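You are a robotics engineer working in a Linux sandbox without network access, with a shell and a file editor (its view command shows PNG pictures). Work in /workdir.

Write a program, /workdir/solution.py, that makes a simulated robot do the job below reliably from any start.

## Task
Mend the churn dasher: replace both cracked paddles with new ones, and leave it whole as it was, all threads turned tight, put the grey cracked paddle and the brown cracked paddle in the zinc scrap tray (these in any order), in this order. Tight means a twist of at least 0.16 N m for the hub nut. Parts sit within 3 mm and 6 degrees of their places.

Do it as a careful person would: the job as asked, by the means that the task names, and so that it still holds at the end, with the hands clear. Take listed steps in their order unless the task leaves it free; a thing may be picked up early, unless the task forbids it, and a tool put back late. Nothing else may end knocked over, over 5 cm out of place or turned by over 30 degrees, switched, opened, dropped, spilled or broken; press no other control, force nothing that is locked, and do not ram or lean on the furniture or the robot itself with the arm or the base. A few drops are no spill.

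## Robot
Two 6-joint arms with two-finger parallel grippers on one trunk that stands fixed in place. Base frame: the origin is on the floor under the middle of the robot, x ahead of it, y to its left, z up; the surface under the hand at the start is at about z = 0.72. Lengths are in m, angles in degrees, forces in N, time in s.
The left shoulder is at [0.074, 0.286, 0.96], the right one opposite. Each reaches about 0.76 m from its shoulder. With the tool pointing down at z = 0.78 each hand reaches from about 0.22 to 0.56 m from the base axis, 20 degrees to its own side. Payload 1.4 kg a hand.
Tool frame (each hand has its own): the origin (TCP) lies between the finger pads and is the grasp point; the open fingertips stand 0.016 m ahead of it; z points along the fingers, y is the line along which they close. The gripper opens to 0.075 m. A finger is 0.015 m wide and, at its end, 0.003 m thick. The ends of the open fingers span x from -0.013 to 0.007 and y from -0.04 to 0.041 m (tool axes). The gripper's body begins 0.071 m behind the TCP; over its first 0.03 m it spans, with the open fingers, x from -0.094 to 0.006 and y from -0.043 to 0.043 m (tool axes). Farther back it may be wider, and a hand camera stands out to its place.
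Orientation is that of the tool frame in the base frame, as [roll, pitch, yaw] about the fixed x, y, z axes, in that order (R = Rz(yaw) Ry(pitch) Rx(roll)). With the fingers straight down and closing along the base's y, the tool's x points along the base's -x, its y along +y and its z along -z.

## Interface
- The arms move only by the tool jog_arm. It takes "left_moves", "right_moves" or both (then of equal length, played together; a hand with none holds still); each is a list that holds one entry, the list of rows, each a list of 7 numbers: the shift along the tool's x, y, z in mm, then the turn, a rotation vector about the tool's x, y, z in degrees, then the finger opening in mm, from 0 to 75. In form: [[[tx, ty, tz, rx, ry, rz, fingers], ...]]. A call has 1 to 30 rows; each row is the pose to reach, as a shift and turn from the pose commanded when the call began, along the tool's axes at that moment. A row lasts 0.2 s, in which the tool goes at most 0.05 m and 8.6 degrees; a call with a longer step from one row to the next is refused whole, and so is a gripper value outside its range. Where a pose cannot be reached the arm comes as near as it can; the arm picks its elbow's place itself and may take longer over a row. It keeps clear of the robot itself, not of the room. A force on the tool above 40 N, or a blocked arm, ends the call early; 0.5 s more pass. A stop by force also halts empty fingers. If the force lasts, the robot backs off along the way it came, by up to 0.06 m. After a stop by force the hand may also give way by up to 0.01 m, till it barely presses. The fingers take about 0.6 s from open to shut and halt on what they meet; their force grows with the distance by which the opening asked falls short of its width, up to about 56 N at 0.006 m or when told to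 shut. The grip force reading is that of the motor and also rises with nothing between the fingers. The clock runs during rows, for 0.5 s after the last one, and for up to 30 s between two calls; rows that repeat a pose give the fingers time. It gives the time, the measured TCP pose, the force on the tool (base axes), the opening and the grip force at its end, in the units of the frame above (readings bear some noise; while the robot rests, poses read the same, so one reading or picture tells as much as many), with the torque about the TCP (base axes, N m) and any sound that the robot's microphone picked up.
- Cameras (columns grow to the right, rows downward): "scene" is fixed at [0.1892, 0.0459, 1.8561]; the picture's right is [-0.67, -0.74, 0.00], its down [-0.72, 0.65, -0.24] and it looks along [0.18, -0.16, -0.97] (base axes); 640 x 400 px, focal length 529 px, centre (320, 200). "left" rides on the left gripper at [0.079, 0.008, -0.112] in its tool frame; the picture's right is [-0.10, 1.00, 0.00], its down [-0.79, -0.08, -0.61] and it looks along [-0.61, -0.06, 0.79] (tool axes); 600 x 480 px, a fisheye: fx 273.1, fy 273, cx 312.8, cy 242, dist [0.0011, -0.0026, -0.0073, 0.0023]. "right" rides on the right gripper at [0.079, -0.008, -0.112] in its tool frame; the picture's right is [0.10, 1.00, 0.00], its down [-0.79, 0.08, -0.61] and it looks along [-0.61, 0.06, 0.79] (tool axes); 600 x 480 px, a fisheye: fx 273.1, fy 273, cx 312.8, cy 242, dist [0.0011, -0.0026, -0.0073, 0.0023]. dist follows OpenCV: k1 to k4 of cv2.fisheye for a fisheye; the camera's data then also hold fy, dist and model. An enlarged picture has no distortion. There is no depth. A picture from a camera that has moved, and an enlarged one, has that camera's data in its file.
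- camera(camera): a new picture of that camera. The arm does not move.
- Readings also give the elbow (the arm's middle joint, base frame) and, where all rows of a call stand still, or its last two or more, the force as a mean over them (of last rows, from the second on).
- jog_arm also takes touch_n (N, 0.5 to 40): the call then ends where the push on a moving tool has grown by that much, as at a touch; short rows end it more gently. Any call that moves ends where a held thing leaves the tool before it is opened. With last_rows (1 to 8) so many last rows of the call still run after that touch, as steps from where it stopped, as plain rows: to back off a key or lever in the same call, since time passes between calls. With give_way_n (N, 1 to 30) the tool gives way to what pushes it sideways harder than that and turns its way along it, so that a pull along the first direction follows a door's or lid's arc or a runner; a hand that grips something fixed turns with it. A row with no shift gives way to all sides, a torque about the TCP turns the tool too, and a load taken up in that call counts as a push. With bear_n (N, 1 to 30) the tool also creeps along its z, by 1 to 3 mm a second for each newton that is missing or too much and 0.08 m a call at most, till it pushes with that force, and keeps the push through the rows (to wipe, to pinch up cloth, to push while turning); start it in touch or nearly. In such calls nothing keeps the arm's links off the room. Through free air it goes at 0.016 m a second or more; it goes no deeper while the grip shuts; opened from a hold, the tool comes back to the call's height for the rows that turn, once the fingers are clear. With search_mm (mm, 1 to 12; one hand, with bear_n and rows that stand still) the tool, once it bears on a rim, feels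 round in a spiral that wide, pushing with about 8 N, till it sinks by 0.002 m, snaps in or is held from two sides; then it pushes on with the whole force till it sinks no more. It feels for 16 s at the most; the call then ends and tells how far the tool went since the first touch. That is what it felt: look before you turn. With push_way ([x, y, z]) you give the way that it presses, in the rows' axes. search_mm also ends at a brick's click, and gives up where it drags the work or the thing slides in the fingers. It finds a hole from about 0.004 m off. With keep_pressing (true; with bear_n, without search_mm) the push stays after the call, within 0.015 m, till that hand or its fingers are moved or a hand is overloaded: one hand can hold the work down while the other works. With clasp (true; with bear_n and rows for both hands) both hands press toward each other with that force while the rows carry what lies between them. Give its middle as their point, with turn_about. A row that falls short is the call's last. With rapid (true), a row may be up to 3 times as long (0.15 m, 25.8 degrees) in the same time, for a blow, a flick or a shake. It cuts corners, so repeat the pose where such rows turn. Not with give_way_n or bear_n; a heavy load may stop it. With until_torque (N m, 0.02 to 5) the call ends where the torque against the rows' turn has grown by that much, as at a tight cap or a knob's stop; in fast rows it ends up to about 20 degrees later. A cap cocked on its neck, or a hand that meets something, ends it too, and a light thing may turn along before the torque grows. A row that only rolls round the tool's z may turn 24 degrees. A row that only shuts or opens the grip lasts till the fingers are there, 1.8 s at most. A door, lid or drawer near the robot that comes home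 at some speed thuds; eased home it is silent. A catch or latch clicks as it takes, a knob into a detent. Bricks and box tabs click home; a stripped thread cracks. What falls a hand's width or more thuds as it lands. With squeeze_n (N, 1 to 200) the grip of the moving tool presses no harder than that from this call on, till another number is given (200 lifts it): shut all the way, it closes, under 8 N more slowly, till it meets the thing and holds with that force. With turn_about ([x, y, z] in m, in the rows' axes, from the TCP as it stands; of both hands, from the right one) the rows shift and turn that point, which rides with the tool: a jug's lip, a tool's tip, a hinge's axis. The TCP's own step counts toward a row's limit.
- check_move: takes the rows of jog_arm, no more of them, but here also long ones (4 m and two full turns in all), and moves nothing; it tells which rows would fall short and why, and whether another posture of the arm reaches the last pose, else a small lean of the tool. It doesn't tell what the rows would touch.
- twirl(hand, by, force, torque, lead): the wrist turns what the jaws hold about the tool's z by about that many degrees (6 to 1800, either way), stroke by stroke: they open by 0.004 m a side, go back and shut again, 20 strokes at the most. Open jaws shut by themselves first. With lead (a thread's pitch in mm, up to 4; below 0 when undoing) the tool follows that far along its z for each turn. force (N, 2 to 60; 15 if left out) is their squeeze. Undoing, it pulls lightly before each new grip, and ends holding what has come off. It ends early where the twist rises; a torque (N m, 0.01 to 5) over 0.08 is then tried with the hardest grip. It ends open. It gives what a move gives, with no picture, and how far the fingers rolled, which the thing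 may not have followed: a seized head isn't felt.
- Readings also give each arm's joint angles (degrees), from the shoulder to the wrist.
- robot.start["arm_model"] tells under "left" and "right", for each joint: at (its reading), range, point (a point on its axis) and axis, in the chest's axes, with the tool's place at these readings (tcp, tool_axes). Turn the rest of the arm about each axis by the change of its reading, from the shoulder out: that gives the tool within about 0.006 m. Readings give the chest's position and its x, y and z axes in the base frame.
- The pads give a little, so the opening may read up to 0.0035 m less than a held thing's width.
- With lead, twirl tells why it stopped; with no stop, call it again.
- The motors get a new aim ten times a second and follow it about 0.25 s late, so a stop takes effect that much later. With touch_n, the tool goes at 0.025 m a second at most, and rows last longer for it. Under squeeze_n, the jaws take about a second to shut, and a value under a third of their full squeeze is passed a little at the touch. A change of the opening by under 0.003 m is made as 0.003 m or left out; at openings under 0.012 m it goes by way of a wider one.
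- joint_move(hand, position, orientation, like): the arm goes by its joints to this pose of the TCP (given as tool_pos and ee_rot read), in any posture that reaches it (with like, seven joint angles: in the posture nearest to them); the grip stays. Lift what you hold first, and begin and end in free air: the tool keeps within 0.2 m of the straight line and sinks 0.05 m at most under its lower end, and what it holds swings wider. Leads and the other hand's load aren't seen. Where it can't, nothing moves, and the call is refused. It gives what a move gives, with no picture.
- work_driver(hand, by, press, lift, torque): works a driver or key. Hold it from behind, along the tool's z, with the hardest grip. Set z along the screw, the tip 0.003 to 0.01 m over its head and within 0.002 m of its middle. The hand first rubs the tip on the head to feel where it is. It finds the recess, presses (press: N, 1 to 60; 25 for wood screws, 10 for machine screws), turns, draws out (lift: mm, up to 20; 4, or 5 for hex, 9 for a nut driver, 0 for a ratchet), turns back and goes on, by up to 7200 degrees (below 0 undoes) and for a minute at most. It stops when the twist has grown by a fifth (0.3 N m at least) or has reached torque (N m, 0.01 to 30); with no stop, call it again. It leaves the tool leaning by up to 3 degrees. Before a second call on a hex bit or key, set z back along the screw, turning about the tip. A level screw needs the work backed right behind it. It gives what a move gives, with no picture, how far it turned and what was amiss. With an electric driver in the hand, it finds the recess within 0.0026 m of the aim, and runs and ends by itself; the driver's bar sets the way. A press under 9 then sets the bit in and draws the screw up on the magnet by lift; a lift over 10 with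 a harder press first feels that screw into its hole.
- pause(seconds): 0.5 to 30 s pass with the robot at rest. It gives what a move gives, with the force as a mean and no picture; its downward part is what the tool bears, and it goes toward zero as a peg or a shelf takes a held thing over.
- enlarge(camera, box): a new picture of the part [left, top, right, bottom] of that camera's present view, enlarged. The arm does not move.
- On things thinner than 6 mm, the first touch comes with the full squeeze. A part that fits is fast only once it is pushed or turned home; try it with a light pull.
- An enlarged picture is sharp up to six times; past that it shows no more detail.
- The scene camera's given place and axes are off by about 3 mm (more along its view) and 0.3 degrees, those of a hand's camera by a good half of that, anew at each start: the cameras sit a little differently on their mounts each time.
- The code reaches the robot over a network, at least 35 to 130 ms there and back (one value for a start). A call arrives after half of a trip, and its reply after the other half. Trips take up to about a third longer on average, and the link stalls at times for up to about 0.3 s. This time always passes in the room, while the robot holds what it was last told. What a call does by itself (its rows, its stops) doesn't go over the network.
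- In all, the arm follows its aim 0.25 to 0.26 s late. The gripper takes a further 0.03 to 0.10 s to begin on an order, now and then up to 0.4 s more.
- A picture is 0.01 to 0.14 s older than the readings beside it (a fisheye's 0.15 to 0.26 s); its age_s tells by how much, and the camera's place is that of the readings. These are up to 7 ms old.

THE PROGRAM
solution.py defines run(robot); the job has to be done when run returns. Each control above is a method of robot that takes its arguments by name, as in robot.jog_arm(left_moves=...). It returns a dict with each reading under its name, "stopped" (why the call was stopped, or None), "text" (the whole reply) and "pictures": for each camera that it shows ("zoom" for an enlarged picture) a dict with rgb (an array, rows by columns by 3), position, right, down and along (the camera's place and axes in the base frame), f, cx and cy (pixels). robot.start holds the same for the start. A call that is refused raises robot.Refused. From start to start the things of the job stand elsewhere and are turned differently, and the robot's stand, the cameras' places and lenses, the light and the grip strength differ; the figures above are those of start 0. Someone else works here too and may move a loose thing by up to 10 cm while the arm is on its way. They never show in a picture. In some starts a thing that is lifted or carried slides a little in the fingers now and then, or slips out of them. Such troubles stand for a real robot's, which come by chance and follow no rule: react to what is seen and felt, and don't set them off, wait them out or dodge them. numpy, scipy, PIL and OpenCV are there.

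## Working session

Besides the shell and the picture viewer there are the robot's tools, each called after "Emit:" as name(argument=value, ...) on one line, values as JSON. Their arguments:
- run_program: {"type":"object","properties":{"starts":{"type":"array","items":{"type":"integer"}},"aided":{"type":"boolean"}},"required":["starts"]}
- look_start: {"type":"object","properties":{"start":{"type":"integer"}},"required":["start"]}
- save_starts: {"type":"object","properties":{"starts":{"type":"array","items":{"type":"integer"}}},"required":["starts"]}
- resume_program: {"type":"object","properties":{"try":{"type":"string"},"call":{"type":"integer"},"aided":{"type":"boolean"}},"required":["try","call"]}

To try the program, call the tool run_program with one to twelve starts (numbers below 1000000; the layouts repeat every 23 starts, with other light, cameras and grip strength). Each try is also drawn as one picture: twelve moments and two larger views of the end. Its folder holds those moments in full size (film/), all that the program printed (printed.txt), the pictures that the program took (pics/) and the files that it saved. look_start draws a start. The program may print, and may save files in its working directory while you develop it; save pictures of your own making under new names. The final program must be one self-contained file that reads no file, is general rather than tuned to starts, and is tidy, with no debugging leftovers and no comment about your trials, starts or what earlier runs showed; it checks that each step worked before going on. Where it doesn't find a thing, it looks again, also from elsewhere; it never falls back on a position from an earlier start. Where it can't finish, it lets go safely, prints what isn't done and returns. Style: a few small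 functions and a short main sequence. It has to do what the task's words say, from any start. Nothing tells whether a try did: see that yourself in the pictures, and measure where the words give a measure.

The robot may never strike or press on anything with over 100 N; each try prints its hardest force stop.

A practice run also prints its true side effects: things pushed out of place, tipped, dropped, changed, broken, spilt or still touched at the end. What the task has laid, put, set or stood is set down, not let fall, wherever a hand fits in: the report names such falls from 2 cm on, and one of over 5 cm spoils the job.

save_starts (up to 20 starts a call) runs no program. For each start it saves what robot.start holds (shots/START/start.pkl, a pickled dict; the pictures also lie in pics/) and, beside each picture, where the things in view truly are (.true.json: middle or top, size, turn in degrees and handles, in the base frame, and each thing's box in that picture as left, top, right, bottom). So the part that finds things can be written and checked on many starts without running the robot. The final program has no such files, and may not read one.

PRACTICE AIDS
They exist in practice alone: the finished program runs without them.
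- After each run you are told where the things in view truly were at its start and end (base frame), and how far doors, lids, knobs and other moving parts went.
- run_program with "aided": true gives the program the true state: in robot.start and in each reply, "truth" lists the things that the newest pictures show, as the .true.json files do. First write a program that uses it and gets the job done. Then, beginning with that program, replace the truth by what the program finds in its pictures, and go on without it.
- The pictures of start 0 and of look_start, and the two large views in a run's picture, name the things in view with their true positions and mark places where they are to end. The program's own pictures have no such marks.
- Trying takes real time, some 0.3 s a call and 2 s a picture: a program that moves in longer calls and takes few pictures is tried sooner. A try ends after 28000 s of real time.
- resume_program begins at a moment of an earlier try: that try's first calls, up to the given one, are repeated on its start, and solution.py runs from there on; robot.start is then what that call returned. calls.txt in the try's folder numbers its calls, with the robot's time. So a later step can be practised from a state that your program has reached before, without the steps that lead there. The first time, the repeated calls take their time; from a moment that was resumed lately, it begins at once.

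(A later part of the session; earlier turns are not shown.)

```bash
cd /workdir/dev; ls -la; cat build.sh; wc -l p*.py rec.py; cat p1_geo.py p2_vis.py
```

```text
total 133152
drwxr-xr-x 3 agent agent     4096 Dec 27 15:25 .
drwxr-xr-x 9 agent agent     4096 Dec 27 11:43 ..
-rw-r--r-- 1 agent agent     1553 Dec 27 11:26 ba.py
-rwxr-xr-x 1 agent agent      154 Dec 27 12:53 build.sh
-rw-r--r-- 1 agent agent   208709 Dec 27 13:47 cal.pkl
-rw-r--r-- 1 agent agent     5132 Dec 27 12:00 ck.py
-rw-r--r-- 1 agent agent     1528 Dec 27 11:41 dbg.py
-rw-r--r-- 1 agent agent        0 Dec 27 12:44 dev.txt
-rw-r--r-- 1 agent agent     1067 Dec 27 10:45 e1.py
-rw-r--r-- 1 agent agent      442 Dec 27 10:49 e2.py
-rw-r--r-- 1 agent agent     1118 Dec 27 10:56 e3.py
-rw-r--r-- 1 agent agent     2109 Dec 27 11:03 e4.py
-rw-r--r-- 1 agent agent     1292 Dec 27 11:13 e5.py
-rw-r--r-- 1 agent agent     2728 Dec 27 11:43 e6.py
-rw-r--r-- 1 agent agent     2860 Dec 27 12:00 e7.py
-rw-r--r-- 1 agent agent     8798 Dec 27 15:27 ed.py
-rw-r--r-- 1 agent agent      718 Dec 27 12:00 embed.py
-rw-r--r-- 1 agent agent 67747566 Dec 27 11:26 items.pkl
-rw-r--r-- 1 agent agent 67751007 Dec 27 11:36 items2.pkl
-rw-r--r-- 1 agent agent     1410 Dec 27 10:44 kin.py
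-rw-r--r-- 1 agent agent      989 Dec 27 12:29 ld.py
-rw-r--r-- 1 agent agent     1732 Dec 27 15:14 ld2.py
-rwxr-xr-x 1 agent agent      297 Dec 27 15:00 lg.sh
-rw-r--r-- 1 agent agent     3833 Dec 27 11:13 lib0.py
-rw-r--r-- 1 agent agent     6634 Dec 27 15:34 mock.py
-rw-r--r-- 1 agent agent      640 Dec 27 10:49 mont.py
-rw-r--r-- 1 agent agent     1478 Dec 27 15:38 o1.txt
-rw-r--r-- 1 agent agent     1359 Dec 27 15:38 o2.txt
drwxr-xr-x 5 agent agent     4096 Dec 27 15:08 old
-rw-r--r-- 1 agent agent    10634 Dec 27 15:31 p1_geo.py
-rw-r--r-- 1 agent agent     9515 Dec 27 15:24 p2_vis.py
-rw-r--r-- 1 agent agent    13399 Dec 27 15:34 p3_arm.py
-rw-r--r-- 1 agent agent    11955 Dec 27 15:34 p4_job.py
-rw-r--r-- 1 agent agent    17602 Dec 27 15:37 p5_do.py
-rw-r--r-- 1 agent agent     1315 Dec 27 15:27 rec.py
-rw-r--r-- 1 agent agent     6391 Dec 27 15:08 rp.py
-rw-r--r-- 1 agent agent      140 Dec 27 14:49 rpall.sh
-rw-r--r-- 1 agent agent   246347 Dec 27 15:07 seq.pkl
-rw-r--r-- 1 agent agent      157 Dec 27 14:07 sub.py
-rw-r--r-- 1 agent agent     1325 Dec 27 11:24 t1.py
-rw-r--r-- 1 agent agent     1304 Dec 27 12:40 t10.py
-rw-r--r-- 1 agent agent      867 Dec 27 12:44 t11.py
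-rw-r--r-- 1 agent agent     1838 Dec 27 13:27 t12.py
-rw-r--r-- 1 agent agent     1100 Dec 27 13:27 t13.py
-rw-r--r-- 1 agent agent     1319 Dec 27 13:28 t14.py
-rw-r--r-- 1 agent agent     2553 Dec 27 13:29 t15.py
-rw-r--r-- 1 agent agent     2507 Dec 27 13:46 t16.py
-rw-r--r-- 1 agent agent     3807 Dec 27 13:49 t17.py
-rw-r--r-- 1 agent agent     1486 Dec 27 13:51 t18.py
-rw-r--r-- 1 agent agent     1348 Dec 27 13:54 t19.py
-rw-r--r-- 1 agent agent     1172 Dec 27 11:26 t2.py
-rw-r--r-- 1 agent agent     1153 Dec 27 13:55 t20.py
-rw-r--r-- 1 agent agent      712 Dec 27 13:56 t21.py
-rw-r--r-- 1 agent agent     1652 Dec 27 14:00 t22.py
-rw-r--r-- 1 agent agent     1260 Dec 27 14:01 t23.py
-rw-r--r-- 1 agent agent      808 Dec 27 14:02 t24.py
-rw-r--r-- 1 agent agent     1420 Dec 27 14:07 t25.py
-rw-r--r-- 1 agent agent     1734 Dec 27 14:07 t26.py
-rw-r--r-- 1 agent agent     1007 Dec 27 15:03 t27.py
-rw-r--r-- 1 agent agent      483 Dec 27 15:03 t28.py
-rw-r--r-- 1 agent agent      899 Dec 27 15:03 t29.py
-rw-r--r-- 1 agent agent     1494 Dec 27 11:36 t3.py
-rw-r--r-- 1 agent agent     2501 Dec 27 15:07 t30.py
-rw-r--r-- 1 agent agent     1449 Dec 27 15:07 t31.py
-rw-r--r-- 1 agent agent      693 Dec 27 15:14 t32.py
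-rw-r--r-- 1 agent agent      287 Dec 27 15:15 t33.py
-rw-r--r-- 1 agent agent     1239 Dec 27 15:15 t34.py
-rw-r--r-- 1 agent agent     1381 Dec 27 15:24 t35.py
-rw-r--r-- 1 agent agent      785 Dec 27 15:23 t36.py
-rw-r--r-- 1 agent agent     1116 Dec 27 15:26 t37.py
-rw-r--r-- 1 agent agent      214 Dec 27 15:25 t38.py
-rw-r--r-- 1 agent agent     1513 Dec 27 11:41 t4.py
-rw-r--r-- 1 agent agent     1821 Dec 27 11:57 t5.py
-rw-r--r-- 1 agent agent      317 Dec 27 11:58 t6.py
-rw-r--r-- 1 agent agent      566 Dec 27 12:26 t7.py
-rw-r--r-- 1 agent agent      513 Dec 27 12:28 t8.py
-rw-r--r-- 1 agent agent     1258 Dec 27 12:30 t9.py
-rw-r--r-- 1 agent agent     8569 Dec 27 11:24 vis0.py
-rw-r--r-- 1 agent agent     1384 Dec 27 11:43 x0.py
-rw-r--r-- 1 agent agent     1604 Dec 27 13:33 x1.py
#!/bin/sh
cd /workdir/dev; cat p1_geo.py p2_vis.py p3_arm.py p4_job.py p5_do.py "$@" > ../solution.py; python3 -m py_compile ../solution.py && echo built
  251 p1_geo.py
  168 p2_vis.py
  253 p3_arm.py
  221 p4_job.py
  408 p5_do.py
   32 rec.py
 1333 total
"""Mends the churn dasher, then lays the cracked paddles in the scrap tray.

Things are found by fitting their edges to the pictures, and each look through a
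hand's camera also refines that arm's calibration. A part that no single grasp can
take to its goal is set down on the table on the way and grasped anew.
Lengths are in m, angles in degrees, and a pose is a 4 x 4 matrix.
"""
from collections import namedtuple
from itertools import product

import cv2
import numpy as np
from numpy.linalg import inv, norm, solve
from scipy.spatial import ConvexHull
from scipy.spatial.transform import Rotation

TABLE = 0.72
HUB_TOP, STUD_TOP = 0.1343, 0.150
NUT_HEIGHT, NUT_FLANGE, NUT_PITCH, THREAD = 0.024, 0.0065, 0.00125, 0.008
UP = np.array([0.0, 0.0, 1.0])


class Trouble(Exception):
    """A step did not work."""


# ---------------------------------------------------------------- poses

def shift(x=0.0, y=0.0, z=0.0):
    point = np.stack(np.broadcast_arrays(x, y, z), -1)
    pose = np.zeros(point.shape[:-1] + (4, 4)) + np.eye(4)
    pose[..., :3, 3] = point
    return pose


def turn(axis, degrees):
    i, j = {"x": (1, 2), "y": (2, 0), "z": (0, 1)}[axis]
    cos, sin = np.cos(np.radians(degrees)), np.sin(np.radians(degrees))
    pose = np.zeros(np.shape(degrees) + (4, 4)) + np.eye(4)
    pose[..., i, i], pose[..., i, j], pose[..., j, i], pose[..., j, j] = cos, -sin, sin, cos
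    return pose


def to_pose(vector):
    """The pose for a shift and a rotation vector (radians)."""
    pose = np.eye(4)
    pose[:3, :3], pose[:3, 3] = cv2.Rodrigues(np.array(vector[3:], float))[0], vector[:3]
    return pose


def to_vector(pose):
    return np.concatenate([pose[..., :3, 3], Rotation.from_matrix(pose[..., :3, :3]).as_rotvec()], -1)


def moved(pose, points):
    return points @ np.swapaxes(pose[..., :3, :3], -1, -2) + pose[..., None, :3, 3]


def apart(a, b):
    """The distance and the angle between two poses."""
    gap = inv(a) @ b
    cos = (np.trace(gap, axis1=-2, axis2=-1) - 2) / 2
    return norm(gap[..., :3, 3], axis=-1), np.degrees(np.arccos(cos.clip(-1, 1)))


def alike(a, b, distance, angle):
    gaps = apart(a, b)
    return (gaps[0] < distance) & (gaps[1] < angle)


def spread(shifts, degrees):
    """A pose's covariance from its deviations along and about each axis."""
    return np.diag(np.r_[np.ones(3) * shifts, np.ones(3) * np.radians(degrees)] ** 2)


def adjoint(pose):
    """Takes a small motion given in the frame `pose` to the parent frame."""
    axes = pose[:3, :3]
    return np.block([[axes, np.cross(pose[:3, 3], axes.T).T], [np.zeros((3, 3)), axes]])


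def seen_from(frame, covariance):
    return adjoint(frame) @ covariance @ adjoint(frame).T


def grid(xs, ys, yaws, stances=(np.eye(4),)):
    """Each stance at each place and heading."""
    x, y, yaw = np.meshgrid(xs, ys, yaws)
    return ((shift(x, y) @ turn("z", yaw)).reshape(-1, 1, 4, 4) @ stances).reshape(-1, 4, 4)


def hand_pose(point, yaw, lean):
    """Fingers down, camera toward `yaw`, the wrist leaning to the camera's side."""
    return shift(*point) @ turn("z", yaw) @ turn("x", 180) @ turn("y", -lean)


# ---------------------------------------------------------------- shapes

# marks: rows of a point on an edge, the edge's direction and its two faces' normals
# smooth: marks that show only on the outline; solids: convex bodies that hide marks
Shape = namedtuple("Shape", "marks smooth solids")


def solid(corners):
    planes = np.unique(ConvexHull(corners).equations.round(6), axis=0)
    return Shape(np.zeros((0, 4, 3)), np.zeros(0, bool), [planes])


def block(outline, bottom, top):
    return solid([(x, y, z) for x, y in outline[::1 + len(outline) // 20] for z in (bottom, top)])


def edges(outline, bottom, top, which="top bottom sides", round_=False, pace=0.004):
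    """Marks along the edges of an upright prism."""
    outline = np.c_[outline, np.zeros(len(outline))]
    sides = np.roll(outline, -1, 0) - outline
    normals = np.cross(sides, UP) / norm(sides, axis=1)[:, None]
    marks, smooth = [], []
    for k, (corner, side, normal) in enumerate(zip(outline, sides, normals)):
        lines = {"top": (corner + top * UP, side, UP),
                 "bottom": (corner + bottom * UP, side, -UP),
                 "sides": (corner + bottom * UP, (top - bottom) * UP, normals[k - 1])}
        for name in which.split():
            start, line, other = lines[name]
            count = max(1, round(norm(line) / min(pace, pace if round_ else norm(line) / 5)))
            marks += [(start + line * (i + 1) / (count + 1), line / norm(line), normal, other)
                      for i in range(count)]
            smooth += [round_ and name == "sides"] * count
    return Shape(np.array(marks), np.array(smooth), [])


def prism(outline, bottom, top, *args, **options):
    return join(edges(outline, bottom, top, *args, **options), block(outline, bottom, top))


def ring(radius, count=12):
    """The edge of a hole in a face that looks up."""
    points = np.c_[circle(1, count), np.zeros(count)]
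    marks = [(radius * point, np.cross(UP, point), UP, UP) for point in points]
    return Shape(np.array(marks), np.zeros(count, bool), [])


def circle(radius, count):
    angles = np.arange(count) * 2 * np.pi / count
    return radius * np.c_[np.cos(angles), np.sin(angles)]


def strip(x0, x1, width):
    return [(x0, -width / 2), (x1, -width / 2), (x1, width / 2), (x0, width / 2)]


def mirrored(half):
    return [(x, -y) for x, y in half] + half[::-1]


def rounded(length, width, radius):
    centres = np.array(strip(radius - length / 2, length / 2 - radius, width - 2 * radius))
    arc = circle(radius, 12)
    return [centres[k] + arc[(6 + 3 * k + i) % 12] for k in range(4) for i in range(4)]


def put(pose, shape):
    marks = shape.marks @ pose[:3, :3].T
    marks[:, 0] += pose[:3, 3]
    return Shape(marks, shape.smooth, [planes @ inv(pose) for planes in shape.solids])


def join(*shapes):
    return Shape(np.concatenate([shape.marks for shape in shapes]),
                 np.concatenate([shape.smooth for shape in shapes]),
                 [planes for shape in shapes for planes in shape.solids])


def blank(shape):
    """The shape as something that only hides other things."""
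    return Shape(shape.marks[:0], shape.smooth[:0], shape.solids)


# ---------------------------------------------------------------- the things of the job

# boxes: poses and half sizes of what a hand must keep clear of
# stances: how it rests on the table; twins: turns that leave it looking the same
Kind = namedtuple("Kind", "shape boxes stances twins grasps", defaults=[()])
Grasp = namedtuple("Grasp", "pose opening width cost")

TONGUE = [(-0.0312, 0.0058), (-0.0267, 0.0058), (-0.0267, 0.003), (-0.0161, 0.003)]
BLADE = strip(-0.0161, 0.0325, 0.009)
SLOT = [(0.026, 0.005), (0.0202, 0.005), (0.0202, 0.0082), (0.012, 0.0082)]
BODY = [np.linalg.matrix_power([[0, -1], [1, 0]], k) @ corner
        for k in range(4) for corner in [(0.026, -0.026)] + mirrored(SLOT)]


def nut_grasp(lean):
    return hand_pose((0, 0, 0.021), 0, lean) @ shift(z=-0.007)


# A paddle's frame is at its middle, with its T-shaped tongue toward -x.
PADDLE = Kind(
    join(edges(mirrored(TONGUE + [(-0.0161, 0.0045), (0.0325, 0.0045)]), -0.045, 0.045, "top bottom"),
         *[edges(mirrored([end]), -0.045, 0.045, "top bottom", pace=0.0009) for end in (TONGUE[0], BLADE[2])],
         prism(strip(-0.0325, -0.026, 0.015), -0.035, 0.035, "sides"),
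         prism(BLADE, -0.045, 0.045, "sides"),
         block(strip(-0.0312, -0.0267, 0.0116), -0.045, 0.045),
         block(strip(-0.0267, -0.0161, 0.006), -0.045, 0.045),
         *[put(shift(0.0095, -side * 0.0045, z) @ turn("x", side * 90), ring(0.0078))
           for side in (-1, 1) for z in (-0.025, 0, 0.025)]),
    [(shift(), (0.0325, 0.0075, 0.045))],
    np.array([shift(z=0.045), *(shift(z=0.006) @ turn("x", [90, -90]) @ turn("z", [-3, 3]))]),
    turn("x", [0, 180]),
    [Grasp(hand_pose((0.004, 0, 0.031), yaw, lean), 36, 0.009, abs(lean - 20) / 80)
     for yaw in (0, 180) for lean in (0, 10, 20, 30, 40)]
    + [Grasp(hand_pose((0, -0.006 * np.sign(yaw * lean), 0.02), yaw, lean) @ shift(z=-0.016),
             75, 0.065, 0.3) for yaw in (-90, 90) for lean in (-90, -72, -62, -50, 62, 72, 90)])
NUT = Kind(
    join(prism(circle(0.027, 48), 0, NUT_FLANGE, round_=True),
         prism(circle(0.0157, 30), NUT_FLANGE, NUT_HEIGHT, round_=True),
         put(shift(z=NUT_HEIGHT), ring(0.0041)), put(turn("x", 180), ring(0.0041))),
    [(shift(z=NUT_HEIGHT / 2), (0.026, 0.026, NUT_HEIGHT / 2))],
    shift(z=[0]), turn("z", np.arange(0, 360, 15)),
    [Grasp(nut_grasp(lean), 60, 0.031, abs(lean - 18) / 40) for lean in (8, 18, 26)])
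HUB = Kind(
    join(prism(rounded(0.109, 0.109, 0.004), 0, 0.018, round_=True, pace=0.008),
         prism(circle(0.0363, 40), 0.038, 0.044, "top", round_=True),
         prism(circle(0.004, 10), HUB_TOP, STUD_TOP, "sides", round_=True, pace=0.002),
         put(turn("z", 45), join(edges(BODY, 0, HUB_TOP, "top", round_=True, pace=0.002),
                                 prism(strip(-0.026, 0.026, 0.052), 0.044, HUB_TOP, "bottom sides")))),
    [(shift(z=0.01), (0.055, 0.055, 0.01)), (shift(z=0.075), (0.004, 0.004, 0.075)),
     (turn("z", 45) @ shift(z=HUB_TOP / 2), (0.026, 0.026, HUB_TOP / 2))],
    shift(z=[0]), turn("z", [0, 90, 180, 270]))
REST = Kind(
    join(prism(strip(-0.0416, 0.0416, 0.128), 0, 0.011),
         *[put(shift(y=y + side), prism(strip(-0.0115, 0.0355, 0.0085), 0.011, 0.033, "top sides"))
           for y in (-0.03, 0.03) for side in (-0.0094, 0.0094)]),
    [(shift(z=0.006), (0.042, 0.065, 0.006)), (shift(0.012, 0, 0.017), (0.024, 0.044, 0.017))],
    shift(z=[0]), shift(z=[0]))
TRAY = Kind(
    join(edges(rounded(0.2, 0.15, 0.014), 0, 0.03, "top", round_=True, pace=0.006),
         edges(rounded(0.19, 0.14, 0.012), 0, 0.03, "bottom", round_=True, pace=0.006),
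         block(rounded(0.186, 0.136, 0.012), 0, 0.004),
         *[put(wall, block(strip(-0.001, 0.001, length), 0, 0.029))
           for wall, length in [(shift(x), 0.13) for x in (-0.097, 0.097)]
           + [(shift(y=y) @ turn("z", 90), 0.18) for y in (-0.072, 0.072)]]),
    [(shift(z=0.002), (0.1, 0.075, 0.002))]
    + [(shift(x, 0, 0.015), (0.003, 0.075, 0.015)) for x in (-0.097, 0.097)]
    + [(shift(0, y, 0.015), (0.1, 0.003, 0.015)) for y in (-0.072, 0.072)],
    shift(z=[0]), turn("z", [0, 180]))

HUB_SLOTS = turn("z", [45, 135, 225, 315]) @ shift(0.0453, 0, 0.089)
REST_SLOTS = shift(-0.0005, [-0.03, 0.03], 0.0565)
NUT_SEAT = shift(z=HUB_TOP)
TRAY_FLOOR = shift(z=0.004)


# ---------------------------------------------------------------- pictures

Fit = namedtuple("Fit", "pose score covariance surprise")


def picture_pose(picture):
    pose = shift(*picture["position"])
    axes = np.c_[picture["right"], picture["down"], picture["along"]]
    pose[:3, :3] = Rotation.from_matrix(axes).as_matrix()
    return pose


def enlarged(robot, camera, pixels):
    """An enlarged picture of the part of a camera's view that holds these pixels."""
    size = robot.start["pictures"][camera]["rgb"].shape[1::-1]
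    middle, half = (pixels.min(0) + pixels.max(0)) / 2, np.ptp(pixels, axis=0).max() / 2 + 12
    low = np.clip(middle - half, 0, np.subtract(size, 60))
    box = [int(v) for v in np.r_[low, np.clip(middle + half, low + 60, size)]]
    return robot.enlarge(camera=camera, box=box)["pictures"]["zoom"]


def in_sight(points, solids, eye):
    """Which of the points none of the solids hides from `eye`."""
    planes = np.concatenate(solids)
    firsts = np.cumsum([0] + [len(s) for s in solids[:-1]])
    near = points @ planes[:, :3].T + planes[:, 3] + 2e-4
    fall = near - (planes[:, :3] @ eye + planes[:, 3] + 2e-4)
    crossing = near / np.where(np.abs(fall) < 1e-12, -1e-12, fall)
    enters = np.maximum.reduceat(np.where(fall > 1e-12, crossing, 0), firsts, axis=1)
    leaves = np.minimum.reduceat(np.where(fall > 1e-12, 1, crossing), firsts, axis=1)
    return (enters.clip(0) >= leaves.clip(None, 1)).all(1)


def best(fits):
    return max(fits, key=lambda fit: fit.score - 0.004 * fit.surprise)


class View:
    """A picture without distortion, its camera's pose and what hides things in it."""

    def __init__(self, picture, pose, cover):
        self.rgb, self.pose, self.cover = picture["rgb"], pose, cover
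        self.focal, self.centre = picture["f"], np.array([picture["cx"], picture["cy"]]) - 0.5
        self.size = np.array(self.rgb.shape[1::-1])
        self.image = cv2.GaussianBlur(np.log(self.rgb.astype(np.float32) + 12), (0, 0), 0.8)
        self.maps = {}
        self.wary = False  # for a lost thing: most of it has to show, and marks that crowd count once

    def pixels(self, points):
        return points[:, :2] / points[:, 2:].clip(0.01) * self.focal + self.centre

    def marks(self, shape, pose):
        """The marks of a shape that show, and how many are needed for a full score."""
        eye = (inv(pose) @ self.pose)[:3, 3]
        facing = np.einsum("nkd,nd->nk", shape.marks[:, 2:], eye - shape.marks[:, 0]) > 0
        marks = shape.marks[np.where(shape.smooth, facing[:, 0] != facing[:, 1], facing.any(1))]
        marks = marks[in_sight(marks[:, 0], shape.solids, eye)]
        if self.wary:
            points = moved(inv(self.pose) @ pose, marks[:, 0])
            cells = (points[:, :2] / points[:, 2:] * points[:, 2].mean() / 0.004).round()
            marks = marks[np.unique(cells @ (1, 1000), return_index=True)[1]]
        shown = in_sight(moved(pose, marks[:, 0]), self.cover.solids, self.pose[:3, 3])
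        return marks[shown], (0.8 if self.wary else 0.35) * len(marks)

    def project(self, marks, pose, border=4):
        """The marks in the camera's frame, their pixels and the edges' normals there."""
        seen = inv(self.pose) @ pose
        points = moved(seen, marks[:, 0])
        pixels = self.pixels(points)
        along = self.pixels(points + 1e-3 * marks[:, 1] @ seen[:3, :3].T) - pixels
        length = norm(along, axis=1) + 1e-9
        keep = ((pixels > border) & (pixels < self.size - 1 - border)).all(1)
        keep &= (points[:, 2] > 0.02) & (length * points[:, 2] > 2.5e-4 * self.focal)
        return points[keep], pixels[keep], (along[:, ::-1] * (1, -1) / length[:, None])[keep]

    def edges(self, pixels, normals, reach):
        """How far along each normal the picture's edge lies, and how clear it is."""
        step = max(1.0, reach / 3)
        count = int(3 * reach / step) + 4
        across = np.arange(-count, count + 1) * step
        along = normals[:, ::-1] * (1, -1)
        grid = (pixels[:, None, None] + normals[:, None, None] * across[:, None, None]
                + along[:, None, None] * np.arange(-3, 4)[:, None]).astype(np.float32)
        colours = cv2.remap(self.image, grid.reshape(len(pixels), -1, 2), None, cv2.INTER_LINEAR,
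                            borderMode=cv2.BORDER_REPLICATE).reshape(*grid.shape[:3], 3).mean(2)
        change = norm(colours[:, 2:] - colours[:, :-2], axis=2)
        before, here, after = change[:, :-2], change[:, 1:-1], change[:, 2:]
        peak = (here >= before) & (here > after)
        bend = np.where(peak, before - 2 * here + after, -1)
        offsets = across[2:-2] + step * 0.5 * (before - after) / bend
        grain = 0.04 + 1.5 * np.percentile(change, 30, axis=1)[:, None]
        weights = peak * here ** 2 / (here ** 2 + grain ** 2) * np.exp(-0.5 * (offsets / reach) ** 2)
        total = weights.sum(1)
        return (weights * offsets).sum(1) / (total + 1e-9), total / (total + 0.3), weights.max(1)

    def fit(self, shape, pose, expected, prior):
        """Draws the shape's pose onto the picture's edges; `prior` is its covariance about the expected one."""
        start, stiffness = inv(expected), inv(prior)
        for k, reach in enumerate((10, 7, 5, 4, 3, 2, 2, 1.5, 1.2, 1, 1)):
            if k % 4 == 0:
                marks, needed = self.marks(shape, pose)
            points, pixels, normals = self.project(marks, pose)
            if len(points) < 20:
                return Fit(pose, 0.0, prior, 0.0)
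            offsets, weights, clear = self.edges(pixels, normals, reach)
            slope = np.c_[normals, -(normals * points[:, :2]).sum(1) / points[:, 2]]
            slope *= self.focal / points[:, 2:]
            jacobian = np.c_[slope, np.cross(points, slope)] @ adjoint(inv(self.pose) @ pose)
            weighted = jacobian.T * weights / (5 * reach ** 2)
            information = weighted @ jacobian + stiffness
            pull = weighted @ offsets - stiffness @ to_vector(start @ pose)
            pose = pose @ to_pose(solve(information, pull))
        gap = to_vector(start @ pose)
        return Fit(pose, clear.sum() / (10 + max(len(clear), needed)), inv(information), gap @ stiffness @ gap)

    def edge_maps(self, cell):
        """Coarse maps of edge strength for twelve directions."""
        if cell not in self.maps:
            smooth = cv2.GaussianBlur(self.image, (0, 0), 0.45 * cell)
            dx, dy = cv2.Scharr(smooth, -1, 1, 0) / 16, cv2.Scharr(smooth, -1, 0, 1) / 16
            xx, yy, xy = (dx * dx).sum(2), (dy * dy).sum(2), (dx * dy).sum(2)
            strength = np.sqrt(np.hypot(xx - yy, 2 * xy))
            strength /= strength + 0.03 + cv2.blur(strength, (8 * cell, 8 * cell))
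            angle = np.arctan2(2 * xy, xx - yy)
            maps = [cv2.GaussianBlur(strength * np.cos(angle - k * np.pi / 6).clip(0) ** 2,
                                     (0, 0), 0.6 * cell)[::cell, ::cell] for k in range(12)]
            self.maps[cell] = np.pad(maps - np.mean(maps, 0), ((0, 0), (60, 60), (60, 60)))
        return self.maps[cell]

    def slide(self, shape, pose, reach, cell):
        """Slides a thing over the table, within reach, to where its outline matches best."""
        marks, needed = self.marks(shape, pose)
        points, pixels, normals = self.project(marks, pose, -10 * cell)
        if len(points) < 20:
            return -1.0, pose
        middle, maps = points.mean(0), self.edge_maps(cell)
        span = min(48, int(reach * self.focal / middle[2] / cell) + 1)
        windows = np.lib.stride_tricks.sliding_window_view(maps, (2 * span + 1,) * 2, (1, 2))
        way = np.round(np.arctan2(normals[:, 1], normals[:, 0]) * 12 / np.pi).astype(int) % 12
        left, top = (np.round(pixels / cell).astype(int) + 60 - span).T
        match = windows[way, top, left].sum(0) / (10 + max(len(points), needed))
        peak = np.unravel_index(match.argmax(), match.shape)
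        offset = (np.array(peak[::-1]) - span) * cell * middle[2] / self.focal
        old, new = np.array([middle, middle + (*offset, 0)]) @ self.pose[:3, :3].T
        return match[peak], shift(*new * (old[2] * new[2] + 1e-3) / (new[2] ** 2 + 1e-3) - old) @ pose

    def search(self, shape, poses, reach, keep):
        """The likeliest poses of a thing, each at the height of one of these and near it."""
        step = 1 if self.wary else 1 + len(shape.marks) // 400
        shape = Shape(shape.marks[::step], shape.smooth[::step], shape.solids)
        distance = norm(poses[:, :3, 3].mean(0) - self.pose[:3, 3])
        cell = int(np.clip(0.0025 * self.focal / distance, 2, 6))
        for count in (4 * keep, keep):
            found, poses = [self.slide(shape, pose, reach, cell) for pose in poses], []
            near = min(reach / 4, 0.006)
            for _, pose in sorted(found, key=lambda entry: -entry[0]):
                if len(poses) < count and not any(alike(pose, other, near, 1200 * near) for other in poses):
                    poses.append(pose)
            reach = min(reach, 0.025)
        return poses

    def locate(self, shape, poses, prior, reach):
        """The best fit of a thing that lies within reach of one of these poses."""
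        ranges = shift(*np.outer(poses[0, :3, 3] - self.pose[:3, 3], (0, -0.02, 0.02, -0.045, 0.045)))
        starts = self.search(shape, (ranges[:, None] @ poses).reshape(-1, 4, 4), reach, 6)
        return best(self.fit(shape, start, poses[0], prior) for start in [poses[0]] + starts)
```

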